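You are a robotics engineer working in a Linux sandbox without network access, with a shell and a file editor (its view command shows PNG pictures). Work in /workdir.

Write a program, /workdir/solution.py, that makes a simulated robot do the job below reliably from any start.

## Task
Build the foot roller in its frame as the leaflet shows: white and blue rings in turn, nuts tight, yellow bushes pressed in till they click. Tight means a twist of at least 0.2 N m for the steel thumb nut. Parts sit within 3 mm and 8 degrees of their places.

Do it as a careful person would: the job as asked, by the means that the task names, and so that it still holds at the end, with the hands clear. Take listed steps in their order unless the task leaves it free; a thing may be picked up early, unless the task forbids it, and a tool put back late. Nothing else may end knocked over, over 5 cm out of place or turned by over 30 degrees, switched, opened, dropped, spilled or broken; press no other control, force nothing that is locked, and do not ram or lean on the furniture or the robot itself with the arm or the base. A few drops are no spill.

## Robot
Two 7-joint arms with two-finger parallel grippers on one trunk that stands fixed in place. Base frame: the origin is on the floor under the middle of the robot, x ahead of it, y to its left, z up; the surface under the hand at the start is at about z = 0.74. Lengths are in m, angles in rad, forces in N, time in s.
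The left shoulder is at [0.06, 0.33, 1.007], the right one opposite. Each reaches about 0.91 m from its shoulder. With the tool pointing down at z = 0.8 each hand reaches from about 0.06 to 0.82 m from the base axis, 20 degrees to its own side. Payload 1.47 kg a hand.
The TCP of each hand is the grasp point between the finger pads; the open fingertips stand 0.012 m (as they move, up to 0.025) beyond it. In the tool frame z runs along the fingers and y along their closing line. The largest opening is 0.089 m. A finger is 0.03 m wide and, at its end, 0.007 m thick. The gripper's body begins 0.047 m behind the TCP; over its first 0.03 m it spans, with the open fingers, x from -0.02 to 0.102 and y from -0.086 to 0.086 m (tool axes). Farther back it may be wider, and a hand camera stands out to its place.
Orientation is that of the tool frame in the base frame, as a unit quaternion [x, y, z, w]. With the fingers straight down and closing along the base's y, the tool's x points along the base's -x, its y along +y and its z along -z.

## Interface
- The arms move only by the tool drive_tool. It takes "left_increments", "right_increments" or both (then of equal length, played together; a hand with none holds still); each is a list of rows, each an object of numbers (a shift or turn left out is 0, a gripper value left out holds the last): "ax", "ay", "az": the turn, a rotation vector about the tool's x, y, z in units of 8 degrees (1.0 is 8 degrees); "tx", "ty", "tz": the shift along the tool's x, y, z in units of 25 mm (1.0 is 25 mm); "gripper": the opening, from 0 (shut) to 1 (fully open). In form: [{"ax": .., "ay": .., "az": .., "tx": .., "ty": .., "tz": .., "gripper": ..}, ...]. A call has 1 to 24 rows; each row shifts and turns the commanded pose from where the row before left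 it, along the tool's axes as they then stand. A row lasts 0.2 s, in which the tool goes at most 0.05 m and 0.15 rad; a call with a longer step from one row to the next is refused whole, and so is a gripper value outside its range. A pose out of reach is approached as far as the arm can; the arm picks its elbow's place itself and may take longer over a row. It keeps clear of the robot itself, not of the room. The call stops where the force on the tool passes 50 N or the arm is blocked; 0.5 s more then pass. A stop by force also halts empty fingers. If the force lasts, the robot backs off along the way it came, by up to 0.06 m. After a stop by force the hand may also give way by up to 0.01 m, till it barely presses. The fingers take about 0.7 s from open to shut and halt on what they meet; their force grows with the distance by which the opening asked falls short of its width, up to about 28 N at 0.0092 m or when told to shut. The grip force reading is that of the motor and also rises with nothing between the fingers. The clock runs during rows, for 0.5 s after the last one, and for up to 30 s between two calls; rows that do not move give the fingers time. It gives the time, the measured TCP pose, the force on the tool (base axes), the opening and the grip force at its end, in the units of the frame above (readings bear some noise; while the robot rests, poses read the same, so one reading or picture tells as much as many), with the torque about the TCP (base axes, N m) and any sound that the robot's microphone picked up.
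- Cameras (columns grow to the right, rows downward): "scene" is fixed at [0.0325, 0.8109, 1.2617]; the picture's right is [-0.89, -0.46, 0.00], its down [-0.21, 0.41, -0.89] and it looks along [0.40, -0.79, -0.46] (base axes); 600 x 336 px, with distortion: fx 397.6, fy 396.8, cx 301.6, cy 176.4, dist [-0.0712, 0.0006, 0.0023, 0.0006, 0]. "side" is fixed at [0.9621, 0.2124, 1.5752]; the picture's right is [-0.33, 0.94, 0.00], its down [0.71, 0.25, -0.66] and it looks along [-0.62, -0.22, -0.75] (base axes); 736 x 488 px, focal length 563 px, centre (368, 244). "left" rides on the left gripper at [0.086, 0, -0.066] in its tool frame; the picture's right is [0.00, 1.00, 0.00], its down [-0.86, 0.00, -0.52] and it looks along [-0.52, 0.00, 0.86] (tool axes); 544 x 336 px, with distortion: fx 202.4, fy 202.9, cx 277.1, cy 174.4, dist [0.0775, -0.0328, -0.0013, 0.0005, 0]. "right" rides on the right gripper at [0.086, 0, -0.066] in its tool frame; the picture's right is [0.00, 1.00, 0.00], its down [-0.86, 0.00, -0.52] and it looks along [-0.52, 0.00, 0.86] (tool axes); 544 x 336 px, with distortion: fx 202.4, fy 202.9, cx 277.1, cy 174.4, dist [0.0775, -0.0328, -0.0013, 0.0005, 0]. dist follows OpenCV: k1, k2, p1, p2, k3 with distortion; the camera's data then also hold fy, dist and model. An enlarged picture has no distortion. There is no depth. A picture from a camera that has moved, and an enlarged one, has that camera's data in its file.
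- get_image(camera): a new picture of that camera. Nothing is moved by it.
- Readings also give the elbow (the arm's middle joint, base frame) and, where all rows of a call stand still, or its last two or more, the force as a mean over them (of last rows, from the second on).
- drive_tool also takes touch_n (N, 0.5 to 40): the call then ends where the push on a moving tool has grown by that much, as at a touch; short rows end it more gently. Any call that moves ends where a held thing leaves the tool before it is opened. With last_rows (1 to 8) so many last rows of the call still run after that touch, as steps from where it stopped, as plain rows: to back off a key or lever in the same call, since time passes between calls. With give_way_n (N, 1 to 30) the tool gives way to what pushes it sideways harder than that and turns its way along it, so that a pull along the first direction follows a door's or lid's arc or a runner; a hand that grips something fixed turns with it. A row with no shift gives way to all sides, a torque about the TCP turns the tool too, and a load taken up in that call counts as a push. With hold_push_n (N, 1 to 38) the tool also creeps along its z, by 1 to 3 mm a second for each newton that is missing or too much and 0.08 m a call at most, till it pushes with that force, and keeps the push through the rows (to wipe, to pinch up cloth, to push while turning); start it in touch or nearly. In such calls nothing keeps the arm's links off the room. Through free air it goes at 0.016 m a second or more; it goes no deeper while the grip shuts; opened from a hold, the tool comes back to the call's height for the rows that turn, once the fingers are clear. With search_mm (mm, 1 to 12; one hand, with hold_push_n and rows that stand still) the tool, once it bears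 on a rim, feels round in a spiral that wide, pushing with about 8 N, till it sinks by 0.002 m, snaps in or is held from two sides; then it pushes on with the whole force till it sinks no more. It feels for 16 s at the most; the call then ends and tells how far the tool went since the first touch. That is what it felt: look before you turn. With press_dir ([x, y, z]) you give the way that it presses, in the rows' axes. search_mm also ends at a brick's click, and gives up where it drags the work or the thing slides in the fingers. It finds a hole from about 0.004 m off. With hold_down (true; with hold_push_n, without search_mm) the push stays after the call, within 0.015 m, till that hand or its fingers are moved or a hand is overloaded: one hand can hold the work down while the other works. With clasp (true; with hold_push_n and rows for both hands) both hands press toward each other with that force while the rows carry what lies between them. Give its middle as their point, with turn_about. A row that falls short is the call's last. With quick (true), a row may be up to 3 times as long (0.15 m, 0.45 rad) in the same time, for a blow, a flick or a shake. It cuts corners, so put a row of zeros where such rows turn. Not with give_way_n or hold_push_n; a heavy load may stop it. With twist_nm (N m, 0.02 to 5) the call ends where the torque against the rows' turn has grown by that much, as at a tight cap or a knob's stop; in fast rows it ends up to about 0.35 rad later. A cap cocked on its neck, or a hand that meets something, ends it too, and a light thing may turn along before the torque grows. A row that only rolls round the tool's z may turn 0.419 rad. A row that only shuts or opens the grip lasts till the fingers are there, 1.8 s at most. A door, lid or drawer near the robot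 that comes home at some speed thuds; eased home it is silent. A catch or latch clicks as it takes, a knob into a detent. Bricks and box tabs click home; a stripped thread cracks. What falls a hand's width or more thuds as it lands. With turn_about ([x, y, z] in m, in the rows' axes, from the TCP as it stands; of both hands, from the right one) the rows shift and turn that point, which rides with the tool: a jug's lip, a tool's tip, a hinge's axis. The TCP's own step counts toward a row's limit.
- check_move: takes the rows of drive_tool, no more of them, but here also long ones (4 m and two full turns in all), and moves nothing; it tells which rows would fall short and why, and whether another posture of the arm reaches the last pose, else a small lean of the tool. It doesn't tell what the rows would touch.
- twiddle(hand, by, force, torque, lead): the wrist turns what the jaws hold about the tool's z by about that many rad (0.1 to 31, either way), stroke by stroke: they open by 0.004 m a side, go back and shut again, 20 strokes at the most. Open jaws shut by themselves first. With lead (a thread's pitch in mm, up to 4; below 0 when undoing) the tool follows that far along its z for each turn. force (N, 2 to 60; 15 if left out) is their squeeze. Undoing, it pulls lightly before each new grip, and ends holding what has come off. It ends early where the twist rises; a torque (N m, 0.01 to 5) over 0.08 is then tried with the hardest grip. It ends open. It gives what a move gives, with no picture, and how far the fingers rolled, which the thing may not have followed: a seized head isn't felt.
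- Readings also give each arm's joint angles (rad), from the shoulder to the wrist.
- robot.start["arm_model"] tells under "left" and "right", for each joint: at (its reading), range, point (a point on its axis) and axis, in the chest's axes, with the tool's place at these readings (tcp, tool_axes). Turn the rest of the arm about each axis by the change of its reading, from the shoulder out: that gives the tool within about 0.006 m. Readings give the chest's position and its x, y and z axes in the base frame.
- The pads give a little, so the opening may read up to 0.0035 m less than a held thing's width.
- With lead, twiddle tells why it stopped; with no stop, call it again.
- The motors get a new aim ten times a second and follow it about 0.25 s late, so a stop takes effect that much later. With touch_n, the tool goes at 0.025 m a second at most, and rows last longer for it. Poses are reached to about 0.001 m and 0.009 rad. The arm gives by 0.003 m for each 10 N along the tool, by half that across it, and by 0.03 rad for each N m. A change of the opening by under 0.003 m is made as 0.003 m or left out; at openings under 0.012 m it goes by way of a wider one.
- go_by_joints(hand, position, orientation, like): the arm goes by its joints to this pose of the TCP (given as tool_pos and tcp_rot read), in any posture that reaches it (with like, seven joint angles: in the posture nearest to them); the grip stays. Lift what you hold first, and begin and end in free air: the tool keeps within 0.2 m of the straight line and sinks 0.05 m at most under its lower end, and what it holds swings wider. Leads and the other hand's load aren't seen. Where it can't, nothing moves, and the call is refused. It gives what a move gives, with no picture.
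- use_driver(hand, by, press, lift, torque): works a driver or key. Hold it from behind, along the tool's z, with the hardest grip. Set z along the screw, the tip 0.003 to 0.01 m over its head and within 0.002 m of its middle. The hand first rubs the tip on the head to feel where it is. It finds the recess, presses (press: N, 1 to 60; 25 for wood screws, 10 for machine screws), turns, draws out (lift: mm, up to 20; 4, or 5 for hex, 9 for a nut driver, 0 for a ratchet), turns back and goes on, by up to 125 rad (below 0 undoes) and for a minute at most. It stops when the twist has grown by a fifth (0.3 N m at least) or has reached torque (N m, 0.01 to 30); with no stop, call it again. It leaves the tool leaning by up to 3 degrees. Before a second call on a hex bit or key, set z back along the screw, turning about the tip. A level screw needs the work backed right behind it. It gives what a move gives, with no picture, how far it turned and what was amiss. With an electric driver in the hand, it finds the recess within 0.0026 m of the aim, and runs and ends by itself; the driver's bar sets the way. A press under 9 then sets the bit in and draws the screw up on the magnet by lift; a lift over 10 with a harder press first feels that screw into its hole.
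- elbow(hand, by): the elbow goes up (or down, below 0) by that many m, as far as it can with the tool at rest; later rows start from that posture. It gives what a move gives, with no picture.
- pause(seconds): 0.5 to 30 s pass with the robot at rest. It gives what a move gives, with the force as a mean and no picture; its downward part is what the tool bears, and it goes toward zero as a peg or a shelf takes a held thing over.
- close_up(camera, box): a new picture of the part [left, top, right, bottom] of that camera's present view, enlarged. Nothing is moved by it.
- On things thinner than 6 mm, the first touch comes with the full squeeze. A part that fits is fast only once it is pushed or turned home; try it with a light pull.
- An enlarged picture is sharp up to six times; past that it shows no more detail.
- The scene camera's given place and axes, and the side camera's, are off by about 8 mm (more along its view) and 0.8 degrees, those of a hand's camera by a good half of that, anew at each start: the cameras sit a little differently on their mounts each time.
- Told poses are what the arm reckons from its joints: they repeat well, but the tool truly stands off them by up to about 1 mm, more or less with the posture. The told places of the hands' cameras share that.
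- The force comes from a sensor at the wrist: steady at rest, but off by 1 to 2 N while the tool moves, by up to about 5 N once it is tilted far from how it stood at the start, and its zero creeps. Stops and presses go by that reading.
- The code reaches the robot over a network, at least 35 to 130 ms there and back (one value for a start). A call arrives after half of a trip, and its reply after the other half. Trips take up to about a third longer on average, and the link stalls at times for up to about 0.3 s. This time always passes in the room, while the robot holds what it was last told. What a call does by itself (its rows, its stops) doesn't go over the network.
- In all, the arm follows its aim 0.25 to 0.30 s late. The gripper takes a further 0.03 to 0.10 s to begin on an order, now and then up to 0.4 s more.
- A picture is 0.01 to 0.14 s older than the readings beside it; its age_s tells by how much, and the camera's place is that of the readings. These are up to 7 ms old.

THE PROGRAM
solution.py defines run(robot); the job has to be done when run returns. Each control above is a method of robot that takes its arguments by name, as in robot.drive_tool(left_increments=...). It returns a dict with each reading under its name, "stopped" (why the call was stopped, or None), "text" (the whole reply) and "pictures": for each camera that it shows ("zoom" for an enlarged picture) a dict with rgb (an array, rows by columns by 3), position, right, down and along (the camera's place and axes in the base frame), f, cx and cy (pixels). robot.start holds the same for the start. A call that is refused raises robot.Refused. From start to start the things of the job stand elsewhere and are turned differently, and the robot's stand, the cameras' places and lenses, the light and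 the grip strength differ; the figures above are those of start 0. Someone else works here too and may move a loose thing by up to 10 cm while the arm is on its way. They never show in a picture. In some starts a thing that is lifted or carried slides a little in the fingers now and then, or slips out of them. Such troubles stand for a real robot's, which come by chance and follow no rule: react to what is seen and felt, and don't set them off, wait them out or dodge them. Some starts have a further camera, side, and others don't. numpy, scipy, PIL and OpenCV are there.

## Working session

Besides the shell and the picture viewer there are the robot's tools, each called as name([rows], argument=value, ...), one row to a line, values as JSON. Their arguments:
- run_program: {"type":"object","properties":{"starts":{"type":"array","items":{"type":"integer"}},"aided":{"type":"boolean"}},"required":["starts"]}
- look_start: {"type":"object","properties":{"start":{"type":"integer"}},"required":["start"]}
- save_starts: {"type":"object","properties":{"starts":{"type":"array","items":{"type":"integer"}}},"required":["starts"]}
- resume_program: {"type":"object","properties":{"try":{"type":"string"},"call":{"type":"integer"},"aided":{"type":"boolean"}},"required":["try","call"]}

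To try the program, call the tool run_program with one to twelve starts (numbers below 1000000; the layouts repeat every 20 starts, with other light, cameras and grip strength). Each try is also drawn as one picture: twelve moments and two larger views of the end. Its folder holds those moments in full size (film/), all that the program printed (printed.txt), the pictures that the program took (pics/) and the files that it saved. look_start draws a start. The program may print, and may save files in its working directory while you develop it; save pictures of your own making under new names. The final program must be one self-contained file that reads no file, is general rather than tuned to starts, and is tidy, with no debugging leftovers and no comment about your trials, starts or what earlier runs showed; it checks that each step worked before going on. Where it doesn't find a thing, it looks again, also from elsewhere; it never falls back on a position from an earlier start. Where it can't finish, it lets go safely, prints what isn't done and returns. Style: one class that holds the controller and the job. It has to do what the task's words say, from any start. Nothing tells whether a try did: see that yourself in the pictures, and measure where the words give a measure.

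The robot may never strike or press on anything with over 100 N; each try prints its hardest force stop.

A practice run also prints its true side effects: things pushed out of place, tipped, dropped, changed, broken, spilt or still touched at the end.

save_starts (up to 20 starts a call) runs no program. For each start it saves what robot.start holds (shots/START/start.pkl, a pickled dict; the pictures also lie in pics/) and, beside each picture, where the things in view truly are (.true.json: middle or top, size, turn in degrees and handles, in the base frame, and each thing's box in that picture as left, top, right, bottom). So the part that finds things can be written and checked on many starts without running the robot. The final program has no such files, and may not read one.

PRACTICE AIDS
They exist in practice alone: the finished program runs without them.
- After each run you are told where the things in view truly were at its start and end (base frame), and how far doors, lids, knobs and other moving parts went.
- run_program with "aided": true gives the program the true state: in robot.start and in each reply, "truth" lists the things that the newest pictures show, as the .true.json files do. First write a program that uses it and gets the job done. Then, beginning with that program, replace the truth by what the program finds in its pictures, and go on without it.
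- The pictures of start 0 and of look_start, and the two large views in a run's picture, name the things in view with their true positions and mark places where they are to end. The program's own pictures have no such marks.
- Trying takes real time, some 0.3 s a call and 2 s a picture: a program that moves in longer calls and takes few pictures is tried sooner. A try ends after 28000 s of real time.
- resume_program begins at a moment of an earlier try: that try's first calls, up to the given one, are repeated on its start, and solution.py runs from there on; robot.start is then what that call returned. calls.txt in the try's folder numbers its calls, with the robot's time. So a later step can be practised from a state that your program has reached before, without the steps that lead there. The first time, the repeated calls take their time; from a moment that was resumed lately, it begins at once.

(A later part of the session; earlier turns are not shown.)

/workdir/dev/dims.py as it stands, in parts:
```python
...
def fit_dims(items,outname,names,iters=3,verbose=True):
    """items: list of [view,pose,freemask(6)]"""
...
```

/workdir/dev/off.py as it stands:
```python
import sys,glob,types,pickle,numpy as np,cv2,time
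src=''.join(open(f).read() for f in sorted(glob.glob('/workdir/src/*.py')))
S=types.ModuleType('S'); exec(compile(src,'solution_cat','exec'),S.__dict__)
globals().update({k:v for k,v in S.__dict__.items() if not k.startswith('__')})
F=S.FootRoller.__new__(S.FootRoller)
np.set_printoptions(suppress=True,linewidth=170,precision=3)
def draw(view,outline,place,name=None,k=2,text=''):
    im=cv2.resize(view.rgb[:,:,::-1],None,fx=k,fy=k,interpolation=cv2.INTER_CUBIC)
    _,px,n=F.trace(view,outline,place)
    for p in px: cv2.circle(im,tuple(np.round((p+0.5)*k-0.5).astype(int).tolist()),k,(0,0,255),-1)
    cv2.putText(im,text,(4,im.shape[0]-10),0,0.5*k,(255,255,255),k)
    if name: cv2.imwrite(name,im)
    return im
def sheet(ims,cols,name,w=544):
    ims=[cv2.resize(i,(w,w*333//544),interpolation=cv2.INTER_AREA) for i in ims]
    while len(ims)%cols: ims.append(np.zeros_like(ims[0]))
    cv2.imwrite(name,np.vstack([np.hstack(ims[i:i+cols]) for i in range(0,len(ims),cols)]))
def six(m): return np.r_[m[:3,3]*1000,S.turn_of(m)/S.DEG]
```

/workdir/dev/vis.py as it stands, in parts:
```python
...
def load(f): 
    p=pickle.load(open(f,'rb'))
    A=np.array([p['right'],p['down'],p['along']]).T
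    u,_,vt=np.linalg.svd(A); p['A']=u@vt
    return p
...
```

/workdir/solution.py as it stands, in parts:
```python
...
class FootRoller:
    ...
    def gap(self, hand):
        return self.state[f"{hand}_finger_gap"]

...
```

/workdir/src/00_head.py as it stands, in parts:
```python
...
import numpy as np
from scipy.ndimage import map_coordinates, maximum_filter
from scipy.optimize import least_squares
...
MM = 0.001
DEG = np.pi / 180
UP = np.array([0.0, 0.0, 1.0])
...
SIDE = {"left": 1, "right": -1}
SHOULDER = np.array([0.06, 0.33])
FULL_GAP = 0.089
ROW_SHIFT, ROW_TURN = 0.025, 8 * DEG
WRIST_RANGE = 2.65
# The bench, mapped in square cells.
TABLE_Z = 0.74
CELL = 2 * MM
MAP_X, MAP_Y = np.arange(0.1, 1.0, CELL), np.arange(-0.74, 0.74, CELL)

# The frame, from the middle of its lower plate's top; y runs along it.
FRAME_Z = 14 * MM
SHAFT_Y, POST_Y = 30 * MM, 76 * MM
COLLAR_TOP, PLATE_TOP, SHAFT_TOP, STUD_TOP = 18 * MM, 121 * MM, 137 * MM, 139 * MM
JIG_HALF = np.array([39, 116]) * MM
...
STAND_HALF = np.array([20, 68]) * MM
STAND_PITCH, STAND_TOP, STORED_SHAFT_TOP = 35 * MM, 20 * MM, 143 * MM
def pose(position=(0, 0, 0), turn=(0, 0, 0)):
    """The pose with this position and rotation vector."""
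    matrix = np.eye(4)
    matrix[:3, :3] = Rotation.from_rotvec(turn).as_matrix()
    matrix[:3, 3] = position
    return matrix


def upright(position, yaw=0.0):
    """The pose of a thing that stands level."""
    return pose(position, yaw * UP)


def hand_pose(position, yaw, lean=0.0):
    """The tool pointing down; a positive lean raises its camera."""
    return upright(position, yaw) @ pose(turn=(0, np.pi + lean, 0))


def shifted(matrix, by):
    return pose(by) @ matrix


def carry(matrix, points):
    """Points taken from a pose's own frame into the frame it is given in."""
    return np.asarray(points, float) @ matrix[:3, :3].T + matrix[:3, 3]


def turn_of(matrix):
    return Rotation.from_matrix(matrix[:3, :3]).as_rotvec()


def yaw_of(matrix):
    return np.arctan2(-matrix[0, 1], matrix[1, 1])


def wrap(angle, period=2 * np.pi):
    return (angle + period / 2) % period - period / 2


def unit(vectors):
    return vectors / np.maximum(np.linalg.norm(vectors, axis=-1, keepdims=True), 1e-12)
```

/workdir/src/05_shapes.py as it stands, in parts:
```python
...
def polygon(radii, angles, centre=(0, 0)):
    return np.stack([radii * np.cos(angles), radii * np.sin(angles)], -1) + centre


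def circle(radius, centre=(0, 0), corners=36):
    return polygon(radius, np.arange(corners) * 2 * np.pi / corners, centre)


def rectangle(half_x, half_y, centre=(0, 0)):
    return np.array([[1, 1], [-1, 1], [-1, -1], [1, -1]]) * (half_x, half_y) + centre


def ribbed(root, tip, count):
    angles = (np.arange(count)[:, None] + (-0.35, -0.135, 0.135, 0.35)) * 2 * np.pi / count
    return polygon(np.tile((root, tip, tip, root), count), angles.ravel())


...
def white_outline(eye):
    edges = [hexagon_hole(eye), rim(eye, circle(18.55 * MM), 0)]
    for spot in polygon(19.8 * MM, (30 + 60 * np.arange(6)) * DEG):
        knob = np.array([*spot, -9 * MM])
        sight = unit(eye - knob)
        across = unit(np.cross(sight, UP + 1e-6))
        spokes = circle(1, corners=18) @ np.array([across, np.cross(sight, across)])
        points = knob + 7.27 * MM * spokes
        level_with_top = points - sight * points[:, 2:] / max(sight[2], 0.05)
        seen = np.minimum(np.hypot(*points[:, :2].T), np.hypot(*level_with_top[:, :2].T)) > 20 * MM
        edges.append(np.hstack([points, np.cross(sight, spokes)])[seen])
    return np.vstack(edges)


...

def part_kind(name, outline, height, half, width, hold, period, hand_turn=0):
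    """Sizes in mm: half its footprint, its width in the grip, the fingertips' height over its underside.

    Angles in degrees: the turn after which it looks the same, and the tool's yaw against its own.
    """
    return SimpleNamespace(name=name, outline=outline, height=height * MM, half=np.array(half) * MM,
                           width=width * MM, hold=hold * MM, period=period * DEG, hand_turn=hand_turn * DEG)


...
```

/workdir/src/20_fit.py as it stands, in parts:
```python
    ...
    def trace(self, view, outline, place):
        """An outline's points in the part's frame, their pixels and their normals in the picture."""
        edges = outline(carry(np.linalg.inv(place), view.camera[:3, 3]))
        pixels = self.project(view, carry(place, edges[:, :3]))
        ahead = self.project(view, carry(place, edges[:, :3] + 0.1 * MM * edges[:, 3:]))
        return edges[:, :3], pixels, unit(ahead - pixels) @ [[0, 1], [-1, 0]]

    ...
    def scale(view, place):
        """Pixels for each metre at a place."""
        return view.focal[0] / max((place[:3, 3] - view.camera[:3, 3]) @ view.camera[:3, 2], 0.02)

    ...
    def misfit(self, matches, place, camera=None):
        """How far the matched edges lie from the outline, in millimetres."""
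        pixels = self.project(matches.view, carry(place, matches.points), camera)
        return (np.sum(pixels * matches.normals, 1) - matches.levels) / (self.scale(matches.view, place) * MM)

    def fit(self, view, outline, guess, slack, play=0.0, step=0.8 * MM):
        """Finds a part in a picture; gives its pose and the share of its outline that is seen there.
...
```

```bash
cd /workdir; python3 - <<'E'
import re
p='/workdir/src/05_shapes.py'; s=open(p).read()
s=s.replace('''def circle(radius, centre=(0, 0), corners=36):
    return polygon(radius, np.arange(corners) * 2 * np.pi / corners, centre)''','''def circle(radius, centre=(0, 0), corners=36):
    return polygon(radius, (np.arange(corners) + 0.5) * 2 * np.pi / corners, centre)''')
s=s.replace("(np.arange(count)[:, None] + (-0.35, -0.135, 0.135, 0.35))","(np.arange(count)[:, None] + (0.15, 0.365, 0.635, 0.85))")
s=s.replace("polygon(19.8 * MM, (30 + 60 * np.arange(6)) * DEG)","polygon(19.8 * MM, np.arange(6) * 60 * DEG)")
i=s.index('def part_kind')
s=s[:i]+'''def part_kind(name, outline, height, half, width, hold, period):
    """Sizes in mm: half its footprint, its width in the grip, the fingertips' height over its underside.

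    A part is gripped along its own y, and fits the same way after a turn by its period (degrees).
    """
    return SimpleNamespace(name=name, outline=outline, height=height * MM, half=np.array(half) * MM,
                           width=width * MM, hold=hold * MM, period=period * DEG)


SHAFT = part_kind("shaft", shaft_outline, 136, (11, 11), 12, 78, 60)
WHITE = part_kind("white ring", white_outline, 18, (27, 27), 49, 4, 60)
BLUE = part_kind("blue ring", blue_outline, 18, (19, 19), 37, 4, 60)
PLATE = part_kind("top plate", plate_outline, 11, (90, 23), 46, 2.5, 180)
NUT = part_kind("thumb nut", nut_outline, 15, (14, 14), 27, 4, 18)
BUSH = part_kind("yellow bush", bush_outline, 16, (12.5, 12.5), 25, 7.5, 15)


def fingertip(gap):
    """How far the fingertips stand beyond the TCP."""
    return 25 * MM - 13 * MM * (gap / FULL_GAP) ** 3.2


def gripper_boxes(gap):
    """The gripper's +y half with the wrist, as boxes: from and to along the tool's x, y and z."""
    pad, tip = gap / 2 / MM, fingertip(gap) / MM
    return MM * np.array([[-15, 15, pad, pad + 10, tip - 22, tip], [-15, 15, pad, pad + 19, -20, tip - 22],
                          [-13, 13, pad, pad + 30, -35, -15], [-13, 13, 0, pad + 42, -75, -35],
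                          [-25, 25, 0, 54, -80, -47], [-32, 32, 0, 54, -115, -75], [-39, 39, 0, 54, -170, -115],
                          [-58, 0, 0, 18, -116, -77], [0, 102, 0, 23, -115, -47], [-60, 60, 0, 60, -300, -170]])


def column(place, half, top):
    """Points that fill a thing from the bench up; a square footprint stands for a round one."""
    if half[0] == half[1]:
        flat = np.vstack([circle(half[0], corners=int(half[0] / MM) + 2), circle(half[0] / 2, corners=8)])
    else:
        flat = np.stack(np.meshgrid(*(np.linspace(-h, h, int(h / (3.5 * MM)) + 2) for h in half)), -1).reshape(-1, 2)
    flat = flat @ place[:2, :2].T + place[:2, 3]
    return np.vstack([np.column_stack([flat, np.full(len(flat), z)]) for z in np.arange(top, TABLE_Z, -12 * MM)])


'''
open(p,'w').write(s)
p='/workdir/src/00_head.py'; s=open(p).read()
s=s.replace('''SHOULDER = np.array([0.06, 0.33])
''','''SHOULDER = np.array([0.06, 0.33, 1.007])
ARM_LENGTH, WRIST_BACK, WRIST_ASIDE = 0.649, 0.247, 0.076
PALM = 47 * MM
''').replace('''TABLE_Z = 0.74
''','''TABLE_Z, TRAVEL_Z = 0.74, 0.94
''').replace("from scipy.ndimage import map_coordinates, maximum_filter","from scipy.ndimage import distance_transform_edt, maximum_filter")
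open(p,'w').write(s)
E
cat > src/10_ctrl.py <<'E'
class FootRoller:
    """The controller of both arms and the job they do. One hand works at a time."""

    def __init__(self, robot):
        self.robot = robot
        self.state = robot.start
        self.hand = "right"
        self.aim = self.tool()
        self.lens = {hand: robot.start["pictures"][hand] for hand in SIDE}
        self.mount = {hand: np.linalg.inv(self.tool(hand)) @ self.told_camera(self.lens[hand]) for hand in SIDE}
        self.mount_error = {hand: np.eye(4) for hand in SIDE}
        self.frames = {}      # the frame's pose as each arm measures it
        self.stand = None
        self.things = []      # loose parts where they were last seen
        self.fitted = []      # parts that are in, with their poses in the frame
        self.held = None      # the part in the hand, with its pose in the tool's frame
        self.mat = np.zeros((len(MAP_X), len(MAP_Y)), bool)

    @property
    def frame(self):
        return self.frames[self.hand]

    # ------------------------------------------------------------------ the arms

    def reading(self, name, hand=None):
        return np.asarray(self.state[f"{hand or self.hand}_{name}"])

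    def tool(self, hand=None):
        """The measured pose of a hand's TCP."""
        return pose(self.reading("tool_pos", hand), Rotation.from_quat(self.reading("tcp_rot", hand)).as_rotvec())

    @staticmethod
    def shoulder(hand):
        return SHOULDER * (1, SIDE[hand], 1)

    def bearing(self, hand, point):
        """The direction in which a point lies from a hand's shoulder."""
        away = point - self.shoulder(hand)
        return np.arctan2(away[1], away[0])

    def wrist_angle(self, hand, target):
        """Roughly where the last joint stands when the tool is at this pose."""
        return wrap(SIDE[hand] * (yaw_of(target) - self.bearing(hand, target[:3, 3])) - np.pi)

    def spare_reach(self, hand, target):
        """How far the arm is from being stretched out at this pose."""
        toward = self.shoulder(hand) - carry(target, (0, 0, -WRIST_BACK))
        along = toward @ target[:3, 2]
        return ARM_LENGTH - np.hypot(along, np.linalg.norm(toward - along * target[:3, 2]) - WRIST_ASIDE)

    def reaches(self, hand, target):
        """Whether a hand can take this pose, and the same one at the height of travel."""
        above = shifted(target, max(TRAVEL_Z - target[2, 3], 0) * UP)
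        return (min(self.spare_reach(hand, target), self.spare_reach(hand, above)) > 10 * MM
                and abs(self.wrist_angle(hand, target)) < WRIST_RANGE
                and SIDE[hand] * self.bearing(hand, target[:3, 3]) > -72 * DEG)

    def drawn_in(self, target):
        """The pose, moved toward the shoulder as far as the reach asks."""
        inward = -unit((target[:3, 3] - self.shoulder(self.hand)) * (1, 1, 0))
        return next(place for place in (shifted(target, inward * by) for by in np.arange(0, 1, 0.005))
                    if self.spare_reach(self.hand, place) > 12 * MM)

    def path(self, targets, speed):
        """Poses, one for each row, along straight legs that start and end gently."""
        start, poses, side = self.aim, [], SIDE[self.hand]
        joint = self.reading("joint angles")[6]
        wrist = joint + wrap(self.wrist_angle(self.hand, start) - joint)
        for end in targets:
            sweep = self.bearing(self.hand, end[:3, 3]) - self.bearing(self.hand, start[:3, 3])
            swing = wrap(yaw_of(end) - yaw_of(start))
            if abs(swing) + abs(sweep) > 0.6:
                swing = side * (self.wrist_angle(self.hand, end) - wrist) + sweep
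            wrist += side * (swing - sweep)
            rest = turn_of(np.linalg.inv(upright((0, 0, 0), swing) @ start) @ end)
            shift = end[:3, 3] - start[:3, 3]
            length = max(np.linalg.norm(shift) / (0.2 * speed), np.hypot(swing, np.linalg.norm(rest)) / 0.135)
            count = int(np.ceil(length)) + (2 if length > 1 else 0) or 1
            steps = np.minimum(np.minimum(np.arange(1, count + 1), np.arange(count, 0, -1)), 3)
            for share in np.cumsum(steps) / steps.sum():
                step = upright((0, 0, 0), share * swing) @ start @ pose(turn=share * rest)
                step[:3, 3] = start[:3, 3] + share * shift
                poses.append(step)
            start = end
        return poses

    def play(self, poses, gap=None, **options):
        """Drives the hand through the poses; returns why it stopped early, or None."""
        for first in range(0, len(poses), 24):
            before, rows = self.aim, []
            for target in poses[first:first + 24]:
                step = np.linalg.inv(before) @ target
                values = np.concatenate([step[:3, 3] / ROW_SHIFT, turn_of(step) / ROW_TURN])
                rows.append(dict(zip(("tx", "ty", "tz", "ax", "ay", "az"), np.round(values, 5).tolist())))
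                before = target
            if gap is not None:
                rows[0]["gripper"] = float(np.clip(gap / FULL_GAP, 0, 1))
            self.state = self.robot.drive_tool(**{f"{self.hand}_increments": rows}, **options)
            miss = np.linalg.inv(before) @ self.tool()
            trust = 1.0 if self.state["stopped"] or np.linalg.norm(miss[:3, 3]) > 3 * MM else 0.5
            self.aim = before @ pose(trust * miss[:3, 3], trust * turn_of(miss))
            if self.state["stopped"]:
                return self.state["stopped"]
        return None

    def move(self, *targets, gap=None, speed=0.2, rest=1):
        """Moves through free air and rests there for some rows."""
        stopped = self.play(self.path(targets, speed) + [targets[-1]] * rest, gap)
        if stopped or np.linalg.norm(self.tool()[:3, 3] - targets[-1][:3, 3]) > 8 * MM:
            raise RuntimeError(f"the {self.hand} arm did not arrive: {stopped or 'out of reach'}")

    def feel(self, target, force, speed=0.02):
        """Moves slowly toward a pose; tells whether it met something on the way."""
        return self.play(self.path([target], speed), touch_n=force) is not None

    def grip(self, gap):
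        self.play([self.aim], gap)

    def raised(self, target, height=TRAVEL_Z):
        return shifted(target, max(height - target[2, 3], 0) * UP)

    def travel(self, target, gap=None, rest=1):
        """Goes to a pose over everything that stands on the bench, keeping in front of the leaflet."""
        legs = [self.raised(self.aim), self.raised(target), target]
        if self.frames and abs(target[1, 3] - self.aim[1, 3]) > 0.05:
            limit = max(frame[0, 3] for frame in self.frames.values()) + 0.12
            legs[1:1] = [shifted(leg, (limit - leg[0, 3], 0, 0)) for leg in legs[:2] if leg[0, 3] > limit]
        self.move(*[leg for leg, last in zip(legs, [self.aim] + legs) if not np.allclose(leg, last)] or [target],
                  gap=gap, rest=rest)

    def park(self):
        side = SIDE[self.hand]
        self.travel(hand_pose((0.33, side * 0.52, 1.03), side * 2.4), rest=0)

    def use(self, hand):
        """Makes this hand the working one, with the other out of its way."""
        if hand != self.hand:
            self.park()
            self.hand = hand
            self.aim = self.tool()

    # ------------------------------------------------------------------ the cameras

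    @staticmethod
    def told_camera(picture):
        axes = np.array([picture["right"], picture["down"], picture["along"]]).T
        return pose(picture["position"], Rotation.from_matrix(axes).as_rotvec())

    def view(self, picture):
        """A picture of the hand's camera with its corrected place and the tool's pose at that time."""
        told = self.told_camera(picture)
        return SimpleNamespace(
            rgb=picture["rgb"], told=told, camera=told @ self.mount_error[self.hand],
            tool=told @ np.linalg.inv(self.mount[self.hand]), dist=picture.get("dist"),
            focal=np.array([picture["f"], picture.get("fy", picture["f"])]),
            centre=np.array([picture["cx"], picture["cy"]]) - 0.5)

    @staticmethod
    def project(view, points, camera=None):
        """Pixel coordinates of points."""
        camera = view.camera if camera is None else camera
        local = (np.asarray(points) - camera[:3, 3]) @ camera[:3, :3]
        flat = local[..., :2] / np.maximum(local[..., 2:], 1e-3)
        if view.dist is not None:
            k1, k2, p1, p2, k3 = view.dist
            x, y = flat[..., 0], flat[..., 1]
            r2 = np.minimum(x * x + y * y, 2.7)
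            radial = 1 + r2 * (k1 + r2 * (k2 + r2 * k3))
            flat = np.stack([x * radial + 2 * p1 * x * y + p2 * (r2 + 2 * x * x),
                             y * radial + 2 * p2 * x * y + p1 * (r2 + 2 * y * y)], -1)
        return flat * view.focal + view.centre

    def wide(self):
        return self.view(self.robot.get_image(camera=self.hand)["pictures"][self.hand])

    def zoom(self, outline, place, margin):
        """An enlarged picture of an outline with a margin round it."""
        lens = self.view(self.lens[self.hand])
        lens.camera = self.tool() @ self.mount[self.hand] @ self.mount_error[self.hand]
        pixels, size = self.trace(lens, outline, place)[1], np.array(lens.rgb.shape[1::-1])
        part = np.max((np.ptp(pixels, axis=0) + 2 * margin * self.scale(lens, place)) / size)
        if part > 0.8:
            return self.wide()
        half = size / 2 * max(part, 1 / 6)
        middle = np.clip((pixels.min(0) + pixels.max(0)) / 2, half, size - half)
        box = np.round(np.concatenate([middle - half, middle + half])).astype(int).tolist()
        return self.view(self.robot.close_up(camera=self.hand, box=box)["pictures"]["zoom"])
E
cat >> src/20_fit.py <<'E'

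    def sight(self, outline, guess, slack, play=0.0, step=0.8 * MM):
        """Takes a close picture of where a part should be and fits its outline there."""
        return self.fit(self.zoom(outline, guess, max(slack[:3]) + 5 * MM), outline, guess, slack, play, step)
E
cat > src/30_find.py <<'E'

    # ------------------------------------------------------------------ finding things on the bench

    def chart(self, view):
        """Maps of the bench that tell where a picture shows each colour."""
        spots = np.stack(np.meshgrid(MAP_X, MAP_Y, [TABLE_Z + 12 * MM], indexing="ij"), -1)[:, :, 0]
        pixels = self.project(view, spots).astype(np.float32)
        sight = unit(spots - view.camera[:3, 3])
        seen = ((sight @ view.camera[:3, 2] > 0.55) & (sight[..., 2] < -0.5)
                & np.all((pixels > 1) & (pixels < np.array(view.rgb.shape[1::-1]) - 2), -1))
        cover = np.zeros(view.rgb.shape[:2], np.uint8)
        for part in self.fitted:
            box = [(*corner, z) for corner in rectangle(*part.kind.half) for z in (0, -part.kind.height)]
            corners = self.project(view, carry(self.frame @ part.pose, box)).clip(-9999, 9999)
            cv2.fillConvexPoly(cover, cv2.convexHull(corners.astype(np.int32)), 1)
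        seen &= cv2.remap(cover, pixels, None, cv2.INTER_NEAREST) == 0
        smooth = cv2.GaussianBlur(view.rgb.astype(np.float32), (0, 0), 0.6) + 4
        colour = cv2.remap(smooth, pixels, None, cv2.INTER_LINEAR)
        red, green, blue = colour.transpose(2, 0, 1)
        mat = seen & (green > 1.3 * red) & (green > 1.03 * blue)
        light = colour.mean(2) / (np.median(colour.mean(2)[mat]) if mat.any() else 100)
        ring = seen & (blue > 1.25 * green) & (blue > 1.7 * red)
        yellow = seen & (red > 2.1 * blue) & (green > 1.7 * blue) & (red > 0.9 * green)
        tan = seen & ~yellow & (red > 1.3 * blue) & (red > 0.95 * green) & (light > 1)
        grey = seen & ~(mat | ring | yellow | tan)
        return SimpleNamespace(seen=seen, mat=mat, blue=ring, yellow=yellow, tan=tan,
                               white=grey & (light > 1.35), steel=grey & (light > 0.75), dark=grey & (light < 1.1))

    @staticmethod
    def share_in(mask, outer, inner=0.0):
        """For each cell, the share of a mask in a ring about it."""
        steps = np.arange(-int(outer / CELL), int(outer / CELL) + 1) * CELL
        radii = np.hypot(*np.meshgrid(steps, steps))
        kernel = ((radii <= outer) & (radii >= inner)).astype(np.float32)
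        return cv2.filter2D(mask.astype(np.float32), -1, kernel / kernel.sum())

    @staticmethod
    def cell(points):
        """The map's rows and columns of points."""
        cells = np.round((np.asarray(points)[..., :2] - (MAP_X[0], MAP_Y[0])) / CELL).astype(int)
        return cells[..., 0].clip(0, len(MAP_X) - 1), cells[..., 1].clip(0, len(MAP_Y) - 1)

    def best_block(self, chart, mask, half, yaws, likely):
        """The best of the likely places for a rectangle of one colour on the mat, with its score."""
        cells = np.argwhere(likely)
        middles = cells[::len(cells) // 1500 + 1] * CELL + (MAP_X[0], MAP_Y[0])
        grid = np.stack(np.meshgrid(*(np.arange(2 * MM - h, h, 5 * MM) for h in half + 15 * MM)), -1).reshape(-1, 2)
        beyond = np.max(np.abs(grid) - half, 1)
        best = (0.0, np.eye(4))
        for yaw in yaws if len(cells) else ():
            spots = middles[:, None] + grid @ upright((0, 0, 0), yaw)[:2, :2].T
            scores = mask[self.cell(spots[:, beyond < 0])].mean(1) * chart.mat[self.cell(spots[:, beyond > 4 * MM])].mean(1)
            if scores.max() > best[0]:
                best = (scores.max(), upright((*middles[scores.argmax()], TABLE_Z), yaw))
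        return best

    def spot_parts(self, chart):
        """The loose parts that a chart shows."""
        label = (self.share_in(chart.white, 6 * MM) > 0.3) & (self.share_in(chart.dark, 22 * MM, 14 * MM) > 0.5)
        score, place = self.best_block(chart, chart.dark, PLATE.half, np.arange(0, 180, 5) * DEG, label)
        things = [SimpleNamespace(kind=PLATE, pose=shifted(place, PLATE.height * UP), score=score)] * (score > 0.55)
        for kind, mask, hole, body in ((WHITE, chart.white, 8, 19), (BLUE, chart.blue, 8, 17),
                                       (BUSH, chart.yellow, 5, 11), (NUT, chart.steel, 4, 11)):
            margin = kind.half[0] + 11 * MM, kind.half[0] + 4 * MM
            scores = self.share_in(mask, body * MM, hole * MM) - self.share_in(mask, *margin)
            scores = cv2.GaussianBlur(scores, (0, 0), 1) * (self.share_in(chart.mat, *margin) > 0.35)
            for row, col in np.argwhere((scores > 0.76) & (scores == maximum_filter(scores, 15))):
                place = upright((MAP_X[row], MAP_Y[col], TABLE_Z + kind.height))
                things.append(SimpleNamespace(kind=kind, pose=place, score=scores[row, col]))
        return things

    def on_fixture(self, point):
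        """Whether a point lies over the jig or the shafts' stand."""
        return any(place is not None and np.all(np.abs(carry(np.linalg.inv(place), point)[:2]) < half + 6 * MM)
                   for place, half in ((self.frame, JIG_HALF), (self.stand, STAND_HALF)))

    def look_round(self):
        """Takes a wide picture and brings the list of loose parts up to date."""
        chart = self.chart(self.wide())
        self.mat |= chart.mat
        bare = self.share_in(chart.mat, 12 * MM) > 0.75
        self.things = [thing for thing in self.things if not bare[self.cell(thing.pose[:3, 3])]]
        for new in self.spot_parts(chart):
            if not self.on_fixture(new.pose[:3, 3]):
                same = [old for old in self.things if distance(old.pose, new.pose) < 22 * MM]
                if all(new.score > old.score - 0.1 for old in same):
                    self.things = [old for old in self.things if distance(old.pose, new.pose) >= 22 * MM] + [new]
        return chart

    def look_from_over(self, point, height=TRAVEL_Z, lean=0.3, turn=0.0):
        """Puts the camera over a point, as nearly as the arm allows, and looks round."""
        bearing = self.bearing(self.hand, point)
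        out = max(np.hypot(*(point - self.shoulder(self.hand))[:2]) - 0.06, 0.3)
        spot = self.shoulder(self.hand)[:2] + polygon(out, bearing)
        self.travel(self.drawn_in(hand_pose((*spot, height), bearing + np.pi + turn, lean)), gap=FULL_GAP)
        return self.look_round()

    def find_frame(self):
        """Finds the frame roughly: a dark block with white marks in its middle."""
        for x, y in ((0.45, -0.1), (0.45, 0.08), (0.55, -0.2), (0.35, -0.3)):
            self.travel(hand_pose((x, y, 1.05), np.pi, 0.45), gap=FULL_GAP)
            chart = self.chart(self.wide())
            likely = (self.share_in(chart.white, 40 * MM) > 0.09) & (self.share_in(chart.dark, 40 * MM) > 0.4)
            score, place = self.best_block(chart, chart.seen & ~chart.mat, JIG_HALF, np.arange(-30, 31, 5) * DEG, likely)
            if score > 0.8:
                return shifted(place, FRAME_Z * UP)
        raise RuntimeError("the frame was not found")

    def calibrate(self, guess):
        """Measures the frame's pose and the camera's seat on the hand from views of the frame."""
        side, sets = SIDE[self.hand], []
        near_yaw = side * self.bearing(self.hand, guess[:3, 3]) + 0.55
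        for x, y, z, yaw, lean in ((-0.02, 0, 0.94, np.pi, 0.4), (0.03, -0.07, 0.95, np.pi, 0),
                                   (-0.05, 0, 1.03, np.pi, 0), (-0.07, 0.1, 0.95, np.pi, 0),
                                   (0, 0, 0.93, 4.1, 0), (-0.02, 0, 0.95, 2.1, -0.3),
                                   (0, 0, 0.93, 1.05, 0), (0, 0, 0.93, near_yaw, 0)):
            self.move(self.drawn_in(hand_pose((guess[0, 3] + x, guess[1, 3] + side * y, z), side * yaw, lean)), rest=3)
            slack = (12 * MM, 12 * MM, 0, 0, 0, 0) if sets else (18 * MM, 18 * MM, 0, 0, 0, 5 * DEG)
            seen = self.sight(frame_outline, guess, slack, (0, 0, 6 * MM, 0.03, 0.03, 0.03), 1.2 * MM)
            if seen.share > 0.6:
                guess = guess if sets else upright((*seen.pose[:2, 3], guess[2, 3]), yaw_of(seen.pose))
                sets.append(seen.matches)
        if len(sets) < 6:
            raise RuntimeError(f"the {self.hand} camera did not see the frame well enough")

        def solution(values):
            return pose(values[:3], values[3:6]), upright(guess[:3, 3] + values[6:9], yaw_of(guess) + values[9])

        def misfits(values):
            error, frame = solution(values)
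            return np.concatenate([self.misfit(matches, frame, matches.view.told @ error) for matches in sets])

        values = least_squares(misfits, np.zeros(10), loss="soft_l1", f_scale=0.15, x_scale=MM).x
        self.mount_error[self.hand], self.frames[self.hand] = solution(values)

    def survey(self, spots, turn=0.0):
        """Looks over the working hand's side of the bench, from spots given from the frame."""
        for x, y in spots:
            chart = self.look_from_over(self.frame[:3, 3] + (x, SIDE[self.hand] * y, 0), 1.05, 0.45, turn)
            score, place = self.best_block(chart, chart.tan, np.array([18, 55]) * MM, np.arange(-90, 90, 5) * DEG,
                                           self.share_in(chart.tan, 14 * MM) > 0.7)
            if score > self.stand_score:
                self.stand_score, self.stand = score, place
E
python3 - <<'E'
p='/workdir/src/00_head.py'; s=open(p).read()
s=s.replace('''def turn_of(matrix):''','''def distance(first, second):
    """How far apart two poses are, seen from above."""
    return np.hypot(*(first[:2, 3] - second[:2, 3]))


def turn_of(matrix):''')
open(p,'w').write(s)
p='/workdir/src/10_ctrl.py'; s=open(p).read()
s=s.replace("        self.stand = None\n","        self.stand, self.stand_score = None, 0.35\n")
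open(p,'w').write(s)
E
```

```text
(no output)
```

```bash
cd /workdir; cat > src/40_plan.py <<'E'

    # ------------------------------------------------------------------ planning grips

    def depth_in_clutter(self):
        """For each cell, how far it lies inside the leaflet, the bins or unseen ground behind the jig."""
        free = cv2.morphologyEx(self.mat.astype(np.uint8), cv2.MORPH_CLOSE, np.ones((33, 33), np.uint8))
        return distance_transform_edt((free == 0) & (MAP_X[:, None] > self.frame[0, 3] + 0.1)) * CELL

    def obstacles(self, without=None):
        """Points in everything that the gripper must not touch."""
        frame, floor = self.frame, self.frame[2, 3]
        points = [column(frame, JIG_HALF, floor + 5 * MM)]
        for side in (-1, 1):
            points += [column(frame @ pose((0, side * POST_Y, 0)), (6 * MM, 6 * MM), floor + STUD_TOP),
                       column(frame @ pose((0, side * SHAFT_Y, 0)), (12 * MM, 12 * MM), floor + COLLAR_TOP)]
        if self.stand is not None:
            points.append(column(self.stand, STAND_HALF, TABLE_Z + STAND_TOP))
        points += [column(frame @ part.pose, part.kind.half, floor + part.pose[2, 3]) for part in self.fitted]
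        points += [column(thing.pose, thing.kind.half, thing.pose[2, 3]) for thing in self.things if thing is not without]
        depth = self.depth_in_clutter()[::3, ::3]
        rows, cols = np.nonzero((depth > 0) & (depth < 0.08))
        return np.vstack(points + [np.column_stack([MAP_X[3 * rows], MAP_Y[3 * cols], TABLE_Z + depth[rows, cols] / 0.3])])

    @staticmethod
    def room(target, gap, points):
        """How far the gripper at a pose stays from the points."""
        local = carry(np.linalg.inv(target), points)
        local[:, 1] = np.abs(local[:, 1])
        local, boxes = local[(local[:, 1] < 0.12) & (np.abs(local[:, 0]) < 0.13), None], gripper_boxes(gap)
        outside = np.maximum(boxes[:, ::2] - local, local - boxes[:, 1::2])
        return np.min(np.linalg.norm(outside.clip(0), axis=2) + outside.max(2).clip(None, 0), initial=0.03)

    @staticmethod
    def grip_pose(kind, lean=0.0):
        """The tool's pose in the frame of the part that it grips."""
        hold = kind.hold + max(15 * MM * abs(np.sin(lean)) - 2 * MM, 0)
        return hand_pose((0, 0, hold - kind.height), 0, lean) @ pose((-10 * MM * np.sin(lean), 0, -fingertip(kind.width)))

    def seat_turn(self, hand, kind, seat):
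        """The seat, turned so that the jaws can close across the frame, or None if the hand cannot serve it."""
        options = []
        for turn in np.arange(0, 2 * np.pi - 0.01, 2 * np.pi if kind is PLATE else kind.period):
            place = seat @ upright((0, 0, 0), turn)
            target = place @ self.grip_pose(kind)
            askew = abs(wrap(yaw_of(place) - yaw_of(self.frame) - np.pi / 2, np.pi))
            if self.reaches(hand, target):
                options.append((4 * askew + abs(self.wrist_angle(hand, target)), len(options), place))
        return min(options)[2] if options else None

    def plan_grip(self, thing, seat):
        """Chooses the hand, the side of the part and the lean with which there is room to take it."""
        kind, points, options = thing.kind, self.obstacles(thing), []
        serves = {hand: self.seat_turn(hand, kind, seat) is not None for hand in SIDE}
        for lean in (0, 0.15, -0.15, 0.3, -0.3, 0.45, 0.6):
            for turn in np.arange(0, 2 * np.pi - 0.01, kind.period):
                place = thing.pose @ upright((0, 0, 0), turn)
                target = place @ self.grip_pose(kind, lean)
                hands = [hand for hand in SIDE if self.reaches(hand, target)]
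                room = self.room(target, kind.width + SPARE_GAP, points) if hands else 0
                for hand in hands:
                    cost = (-min(room, 12 * MM) / (4 * MM) + 10 * (room < 3 * MM) + 3 * (lean != 0 or not serves[hand])
                            + 2 * abs(lean) + 0.5 * (hand != self.hand) + 0.3 * abs(self.wrist_angle(hand, target) + 0.5)
                            + 4 * (kind is SHAFT) * abs(wrap(yaw_of(place) - yaw_of(self.stand) - np.pi / 2, np.pi))
                            + 10 * max(-SIDE[hand] * (place[1, 3] - self.frame[1, 3]), 0))
                    options.append(SimpleNamespace(cost=cost, room=room, hand=hand, place=place, lean=lean,
                                                   direct=lean == 0 and serves[hand]))
            if any(option.direct and option.room > 6 * MM for option in options):
                break
        best = min(options, key=lambda option: option.cost, default=None)
        if best is None or best.room < -3 * MM:
            raise RuntimeError(f"there is no room or reach to grip the {kind.name}")
        return best

    def free_place(self, hands):
        """A pose on the bare mat for the held part, where these hands can take it with upright fingers."""
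        kind, points, now = self.held.kind, self.obstacles(), self.tool() @ self.held.pose
        taken = cv2.morphologyEx(self.mat.astype(np.uint8), cv2.MORPH_CLOSE, np.ones((9, 9), np.uint8)) == 0
        taken[self.cell(points)] = True
        clear = distance_transform_edt(~taken)[::5, ::5] * CELL - kind.half.max()
        rows, cols = np.nonzero(clear > 12 * MM)
        spots = np.column_stack([MAP_X[5 * rows], MAP_Y[5 * cols], np.full(len(rows), self.frame[2, 3] - FRAME_Z + kind.height)])
        costs = np.linalg.norm(spots - now[:3, 3], axis=1) - 8 * np.minimum(clear[rows, cols], 0.05)
        for spot in spots[np.argsort(costs)]:
            if all(self.reaches(hand, hand_pose(spot, self.bearing(hand, spot) + np.pi)) for hand in hands):
                for turn in (0, 1, -1, 2, -2, 3):
                    place = upright(spot, yaw_of(now) + turn)
                    target = place @ np.linalg.inv(self.held.pose)
                    if self.reaches(self.hand, target) and self.room(target, kind.width + SPARE_GAP, points) > 10 * MM:
                        return place
        raise RuntimeError(f"there is no free place for the {kind.name}")
E
cat > src/50_handle.py <<'E'

    # ------------------------------------------------------------------ taking and putting down

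    def forget(self, thing):
        self.things = [other for other in self.things if other is not thing]

    def search_bench(self, turn):
        for hand in sorted(SIDE, key=lambda hand: hand != self.hand):
            self.use(hand)
            self.survey(SURVEY + ((0.15, 0.25), (-0.15, 0.2)), turn)

    def locate(self, kind):
        """Finds a loose part of this kind, the nearest to the jig first, and measures it from close by."""
        for turn in (None, 0.0, 0.9, -0.9):
            if turn is not None:
                self.search_bench(turn)
            false, clutter = [], self.depth_in_clutter()

            def nearest(place):
                return min((thing for thing in self.things
                            if thing.kind is kind and not clutter[self.cell(thing.pose[:3, 3])]
                            and all(distance(thing.pose, other) > 20 * MM for other in false)),
                           key=lambda thing: distance(thing.pose, place), default=None)

            while (known := nearest(self.frame)) is not None:
                aside = known.pose[1, 3] - self.frame[1, 3] / 2
                if SIDE[self.hand] * aside < -0.06:
                    self.use("left" if aside > 0 else "right")
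                self.look_from_over(known.pose[:3, 3])
                thing = nearest(known.pose)
                if thing is None or distance(thing.pose, known.pose) > 40 * MM:
                    continue
                spin = {PLATE.name: 8 * DEG, BUSH.name: 0}.get(kind.name, kind.period / 2)
                seen = self.sight(kind.outline, thing.pose, (8 * MM, 8 * MM, 0, 0, 0, spin), (0, 0, MM, 0, 0, 0))
                if seen.share > 0.5:
                    thing.pose, thing.score = seen.pose, 2.0
                    return thing
                false.append(thing.pose)
                self.forget(thing)
        raise RuntimeError(f"no {kind.name} was found")

    def take(self, thing, plan):
        """Looks once more from just above the part, grips it and lifts it."""
        kind, grip = thing.kind, self.grip_pose(thing.kind, plan.lean)
        self.use(plan.hand)
        self.travel(shifted(plan.place @ grip, (kind.height - kind.hold + 22 * MM) * UP), kind.width + SPARE_GAP, rest=2)
        spin = 0 if kind in (BUSH, SHAFT) else 3 * DEG
        seen = self.sight(kind.outline, plan.place, (4 * MM, 4 * MM, 0, 0, 0, spin), (0, 0, MM, 0, 0, 0))
        if seen.share < 0.45:
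            raise RuntimeError(f"the {kind.name} is no longer where it was")
        target = shifted(seen.pose @ grip, (plan.place[2, 3] - seen.pose[2, 3]) * UP)
        self.move(shifted(target, (kind.height - kind.hold + 6 * MM) * UP), rest=0)
        if self.feel(target, 6):
            raise RuntimeError(f"the fingers met something at the {kind.name}")
        self.grip(0)
        if abs(self.reading("finger_gap") - kind.width) > 4 * MM:
            raise RuntimeError(f"the fingers did not close on the {kind.name}")
        self.forget(thing)
        self.held = SimpleNamespace(kind=kind, pose=np.linalg.inv(grip))
        self.move(shifted(self.aim, 45 * MM * UP), speed=0.08)

    def check_held(self):
        """Measures how the part lies in the fingers now."""
        kind = self.held.kind
        if abs(self.reading("finger_gap") - kind.width) > 6 * MM:
            raise RuntimeError(f"the {kind.name} has left the fingers")
        spin = 0 if kind in (BUSH, SHAFT) else 0.05
        view = self.zoom(kind.outline, self.tool() @ self.held.pose, 9 * MM)
        for slack in ((2 * MM, MM, 2 * MM, 0, 0, 0), (10 * MM, MM, 10 * MM, 0, 0.25, 0)):
            seen = self.fit(view, kind.outline, view.tool @ self.held.pose, slack, (0, 0, 0, 0.02, 0.05, spin), MM)
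            if seen.share > 0.55:
                self.held.pose = np.linalg.inv(view.tool) @ seen.pose
                return view
        raise RuntimeError(f"the {kind.name} does not lie in the fingers as it should")

    def let_go(self):
        """Opens the fingers a little and lifts the hand off the part."""
        self.grip(self.held.kind.width + SPARE_GAP)
        self.held = None
        self.move(self.raised(shifted(self.aim, 20 * MM * UP), self.aim[2, 3] + 0.08), rest=2)

    def put_down(self, hands):
        kind, place = self.held.kind, self.free_place(hands)
        target = place @ np.linalg.inv(self.held.pose)
        self.travel(shifted(target, 15 * MM * UP))
        self.feel(shifted(target, -3 * MM * UP), 3)
        self.let_go()
        self.things.append(SimpleNamespace(kind=kind, pose=place, score=0.8))
        return self.things[-1]

    def fetch(self, kind, seat):
        """Gets a part into a hand that can bring it to its seat, by way of a free place if need be."""
        for _ in range(3):
            thing = self.locate_shaft(seat) if kind is SHAFT else self.locate(kind)
            plan = self.plan_grip(thing, seat)
            self.take(thing, plan)
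            if plan.direct:
                return
            self.put_down([hand for hand in SIDE if self.seat_turn(hand, kind, seat) is not None][:1])
        raise RuntimeError(f"the {kind.name} could not be gripped upright")

    def locate_shaft(self, seat):
        """Measures the shaft in the stand that is nearest to a seat."""
        for thing in sorted((thing for thing in self.things if thing.kind is SHAFT), key=lambda thing: distance(thing.pose, seat)):
            self.travel(self.drawn_in(hand_pose((*thing.pose[:2, 3], TRAVEL_Z), SIDE[self.hand] * np.pi / 2)), FULL_GAP, rest=2)
            seen = self.sight(shaft_outline, thing.pose, (8 * MM, 20 * MM, 0, 0, 0, 0), (0, 0, MM, 0, 0, 0))
            if seen.share > 0.5:
                thing.pose = seen.pose
                return thing
        raise RuntimeError("no shaft was found")
E
cat > src/60_job.py <<'E'

    # ------------------------------------------------------------------ the job

    def seat(self, y, top, yaw=np.pi / 2):
        """A part's place in the frame."""
        return upright((0, y, top), yaw)

    def height_over(self, seat):
        """How far the held part stands over its seat."""
        return (self.tool() @ self.held.pose)[2, 3] - seat[2, 3]

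    def tool_for(self, seat, height=0.0):
        """The tool's pose that holds the part at a height over its seat."""
        return shifted(seat, height * UP) @ np.linalg.inv(self.held.pose)

    def line_up(self, seat, height):
        """Brings the held part to a height over its seat, allowing for how it lies in the fingers."""
        self.travel(self.tool_for(seat, height), rest=2)
        for _ in range(3):
            self.check_held()
            miss = np.linalg.inv(self.aim) @ self.tool_for(seat, height)
            self.move(self.tool_for(seat, height), rest=2)
            if np.linalg.norm(miss[:3, 3]) < 1.5 * MM:
                return

    def confirm(self, kind, seat):
        """Checks in a picture that a part sits on its seat, and notes it as fitted."""
        spin = 0 if kind in (BUSH, SHAFT) else 2 * DEG if kind is PLATE else min(kind.period / 2, 10 * DEG)
        seen = self.sight(kind.outline, seat, (2 * MM, 2 * MM, 2 * MM, 0, 0, spin))
        if seen.share < 0.35:
            raise RuntimeError(f"the {kind.name} is not on its seat")
        self.fitted.append(SimpleNamespace(kind=kind, pose=np.linalg.inv(self.frame) @ seat))
        return seen.pose

    def add_shaft(self, side):
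        place = self.seat(side * SHAFT_Y, SHAFT_TOP)
        self.use("left" if side > 0 else "right")
        self.fetch(SHAFT, self.frame @ place)
        seat = self.seat_turn(self.hand, SHAFT, self.frame @ place)
        self.move(self.tool_for(seat, 40 * MM), self.tool_for(seat, 20 * MM), rest=2)
        self.check_held()
        self.move(self.tool_for(seat, 20 * MM), rest=2)
        self.feel(self.tool_for(seat, -3 * MM), 6)
        if self.height_over(seat) > 2 * MM:
            raise RuntimeError("the shaft did not go into its bush")
        self.let_go()
        self.confirm(SHAFT, seat)

    def add_ring(self, kind, side, layer):
        top = COLLAR_TOP + (layer + 1) * kind.height
        place = self.seat(side * SHAFT_Y, top, 0)
        self.fetch(kind, self.frame @ place)
        seat = self.seat_turn(self.hand, kind, self.frame @ place)
        self.line_up(seat, SHAFT_TOP + 6 * MM + kind.height - top)
        goal = self.raised(self.tool_for(seat, -2 * MM), self.frame[2, 3] + STUD_TOP + 4 * MM - PALM)
        self.feel(goal, 8)
        if self.height_over(seat) + top - kind.height > 100 * MM:
            raise RuntimeError(f"the {kind.name} did not go onto the shaft")
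        self.let_go()
        self.confirm(kind, seat)

    def add_plate(self):
        place = self.seat(0, PLATE_TOP, -np.pi / 2)
        self.fetch(PLATE, self.frame @ place)
        view = self.check_held()
        seat = self.frame @ place
        self.line_up(seat, STUD_TOP + 5 * MM + 6 * MM - PLATE_TOP)
        self.feel(self.tool_for(seat, -3 * MM), 10)
        if self.height_over(seat) > 2 * MM:
            raise RuntimeError("the top plate did not go onto the posts")
        self.let_go()
        self.confirm(PLATE, seat)

    def add_nut(self, side):
        place = self.seat(side * POST_Y, PLATE_TOP + NUT.height)
        self.fetch(NUT, self.frame @ place)
        seat = self.seat_turn(self.hand, NUT, self.frame @ place)
        self.line_up(seat, STUD_TOP + 5 * MM - PLATE_TOP)
        self.feel(self.tool_for(seat, 0), 4)
        for _ in range(5):
            self.state = self.robot.twiddle(hand=self.hand, by=31, force=15, torque=0.35, lead=1.0)
            print(self.state["text"][-900:])
            self.aim = self.tool()
            if self.height_over(seat) < 1 * MM:
                break
        self.let_go()
        self.confirm(NUT, seat)

    def add_bush(self, side):
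        place = self.seat(side * SHAFT_Y, PLATE_TOP + 10 * MM)
        self.fetch(BUSH, self.frame @ place)
        seat = self.seat_turn(self.hand, BUSH, self.frame @ place)
        self.line_up(seat, SHAFT_TOP + 5 * MM + BUSH.height - place[2, 3])
        self.feel(self.tool_for(seat, -12 * MM), 30)
        print(self.state["text"][-400:])
        self.let_go()
        self.confirm(BUSH, seat)

    def prepare(self):
        self.hand = "left"
        self.aim = self.tool()
        self.use("right")
        guess = self.find_frame()
        for hand in ("right", "left"):
            self.use(hand)
            self.calibrate(guess)
            guess = self.frame
            self.survey(SURVEY)
        for end in (-1, 1):
            place = self.stand @ upright((0, end * STAND_PITCH, STORED_SHAFT_TOP), np.pi / 2)
            self.things.append(SimpleNamespace(kind=SHAFT, pose=place, score=2.0))

    def build(self):
        self.prepare()
        for side in (1, -1):
            self.add_shaft(side)
        for layer in range(5):
            for side in (1, -1) if layer % 2 else (-1, 1):
                self.add_ring(WHITE if (side > 0) == (layer % 2 == 0) else BLUE, side, layer)
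        self.add_plate()
        for side in (1, -1):
            self.add_nut(side)
        for side in (1, -1):
            self.add_bush(side)
        self.park()


def run(robot):
    FootRoller(robot).build()
E
python3 - <<'E'
p='/workdir/src/00_head.py'; s=open(p).read()
s=s.replace("FULL_GAP = 0.089\n","FULL_GAP, SPARE_GAP = 0.089, 0.012\n")
s=s.replace("CELL = 2 * MM\n","CELL = 2 * MM\nSURVEY = ((0.0, 0.1), (0.0, 0.38))\n")
open(p,'w').write(s)
E
cat > dev/tail.py <<'E'


# ---- development logging (not part of the final program)
import pickle as _pk, traceback as _tb, os as _os
_LOG = open("log.txt", "w", buffering=1); _N = [0]
def _L(*a): print(*a, file=_LOG)
def _six(m): return np.round(np.r_[m[:3, 3] * 1000, turn_of(m) / DEG], 1).tolist()
def _extra(st):
    return " | ".join(x for x in st["text"].split("\n") if x.strip() and not x.startswith(("left_", "right_", "chest", "time")))
class _Spy:
    def __init__(s, r): s._r = r; s.start = r.start; s.Refused = r.Refused; s.n = 0; s.job = None
    def __getattr__(s, name):
        def call(**k):
            st = getattr(s._r, name)(**k); s.n += 1
            if name not in ("get_image", "close_up", "check_move"):
                h = s.job.hand; ex = _extra(st)
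                opts = {a: b for a, b in k.items() if "incr" not in a}
                rows = k.get(h + "_increments", [])
                _L(f"  #{s.n} {name[:5]} {h[0]} t{st['time']:.0f} r{len(rows)} {opts or ''} p{np.round(np.array(st[h + '_tool_pos']) * 1000, 1).tolist()} F{np.round(st[h + '_ft_force'], 1).tolist()} M{np.round(st[h + '_moment'], 2).tolist()} g{st[h + '_finger_gap'] * 1000:.1f} q{np.round(st[h + '_joint angles'], 1).tolist()} {ex}")
            return st
        return call
def _wrap(name, after=None):
    f = getattr(FootRoller, name)
    def g(self, *a, **k):
        if after is None: _L(name.upper(), [getattr(x, "name", x) for x in a if not isinstance(x, np.ndarray)], "call", self.robot.n)
        try: r = f(self, *a, **k)
        except RuntimeError as e:
            if after is None: _L("TROUBLE", name, e)
            raise
        if after: after(self, r, *a, **k)
        return r
    setattr(FootRoller, name, g)
def _fit(self, r, view, outline, guess, *a, **k):
    _N[0] += 1; _os.makedirs("fits", exist_ok=True)
    v = dict(vars(view)); v["rgb"] = cv2.imencode(".jpg", view.rgb, [cv2.IMWRITE_JPEG_QUALITY, 97])[1]
    import sys; who = [sys._getframe(i).f_code.co_name for i in (2, 3, 4)]; who = [w for w in who if w not in ("sight", "g", "<genexpr>", "<listcomp>")][0]
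    _pk.dump(dict(view=v, outline=outline.__name__, guess=guess, args=a, kw=k, pose=r.pose, share=r.share, who=who), open(f"fits/{_N[0]:03d}.pkl", "wb"))
    _L(f" fit{_N[0]} {who} {outline.__name__[:-8]} {r.share:.2f} d{_six(np.linalg.inv(guess) @ r.pose)} at{np.round(r.pose[:3, 3] * 1000, 1).tolist()}")
_wrap("fit", _fit)
_wrap("plan_grip", lambda self, r, *a: _L(f" plan {r.hand} yaw{yaw_of(r.place) / DEG:.0f} lean{r.lean} room{r.room * 1000:.0f} direct {r.direct}"))
_wrap("calibrate", lambda self, r, *a: _L(" cal", self.hand, _six(self.mount_error[self.hand]), _six(self.frame)))
_wrap("look_round", lambda self, r: _L(" things", " ".join(f"{t.kind.name[:2]}{t.score * 100:.0f}({t.pose[0, 3] * 1000:.0f},{t.pose[1, 3] * 1000:.0f})" for t in self.things)))
for _n in [n for n in vars(FootRoller) if n.startswith("add_") or n in ("put_down", "search_bench", "recover", "stand_up")]: _wrap(_n)
def run(robot):
    spy = _Spy(robot); job = FootRoller(spy); spy.job = job
    try: job.build()
    except Exception: print(_tb.format_exc()[-700:]); _L(_tb.format_exc())
    print("calls", spy.n, "time", job.state["time"])
E
cat > dev/mk.sh <<'E'
#!/bin/bash
cd /workdir; if [ "$1" = final ]; then cat src/*.py > solution.py; else cat src/*.py dev/tail.py > solution.py; fi; python3 -m py_compile solution.py && wc -l solution.py
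E
chmod +x dev/mk.sh; dev/mk.sh
cat > dev/t_dims2.py <<'E'
from dims import *
cals={(s,h):x for s,h,x in pickle.load(open('dev/cals.pkl','rb'))}
items=[];ims=[]
for st in (3,9,13):
    v=pickle.load(open(f'runs/007_start{st}/data.pkl','rb'))['leftz side plate']; x=cals[st,'left']; v.camera=v.told@pose(x[:3],x[3:6])
    c=np.array(v.truth['centre']); c[2]=0.751+x[8]; t=time.time()
    f=F.fit(v,plate_outline,upright(c,v.truth['yaw']*DEG),(8*MM,8*MM,0,0,0,8*DEG),(0,0,MM,0,0,0)); print(f.share,six(f.pose),c,time.time()-t)
    items.append([v,f.pose,np.array([1,1,1,0,0,1],bool)])
fit_dims(items,'plate_outline','PL_X PL_Y PL_FOOT PL_LX PL_LY PL_BIG PL_BZ PL_SMALL PL_SZ'.split())
E
python3 dev/t_dims2.py
```

```text
1041 solution.py
0.7892156862745098 [356.258 286.903 749.142   0.      0.     92.906] [0.358 0.287 0.749] 0.430330753326416
0.6911764705882353 [349.953 243.974 748.746   0.      0.    114.514] [0.35  0.244 0.75 ] 0.4170997142791748
0.7009803921568627 [700.284 316.242 749.75    0.      0.    134.481] [0.701 0.316 0.75 ] 0.404019832611084
plate_outline {'PL_X': np.float64(89.75), 'PL_Y': np.float64(22.68), 'PL_FOOT': np.float64(11.87), 'PL_LX': np.float64(11.26), 'PL_LY': np.float64(6.28), 'PL_BIG': np.float64(8.86), 'PL_BZ': np.float64(2.13), 'PL_SMALL': np.float64(3.59), 'PL_SZ': np.float64(1.74)} med 0.105
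```

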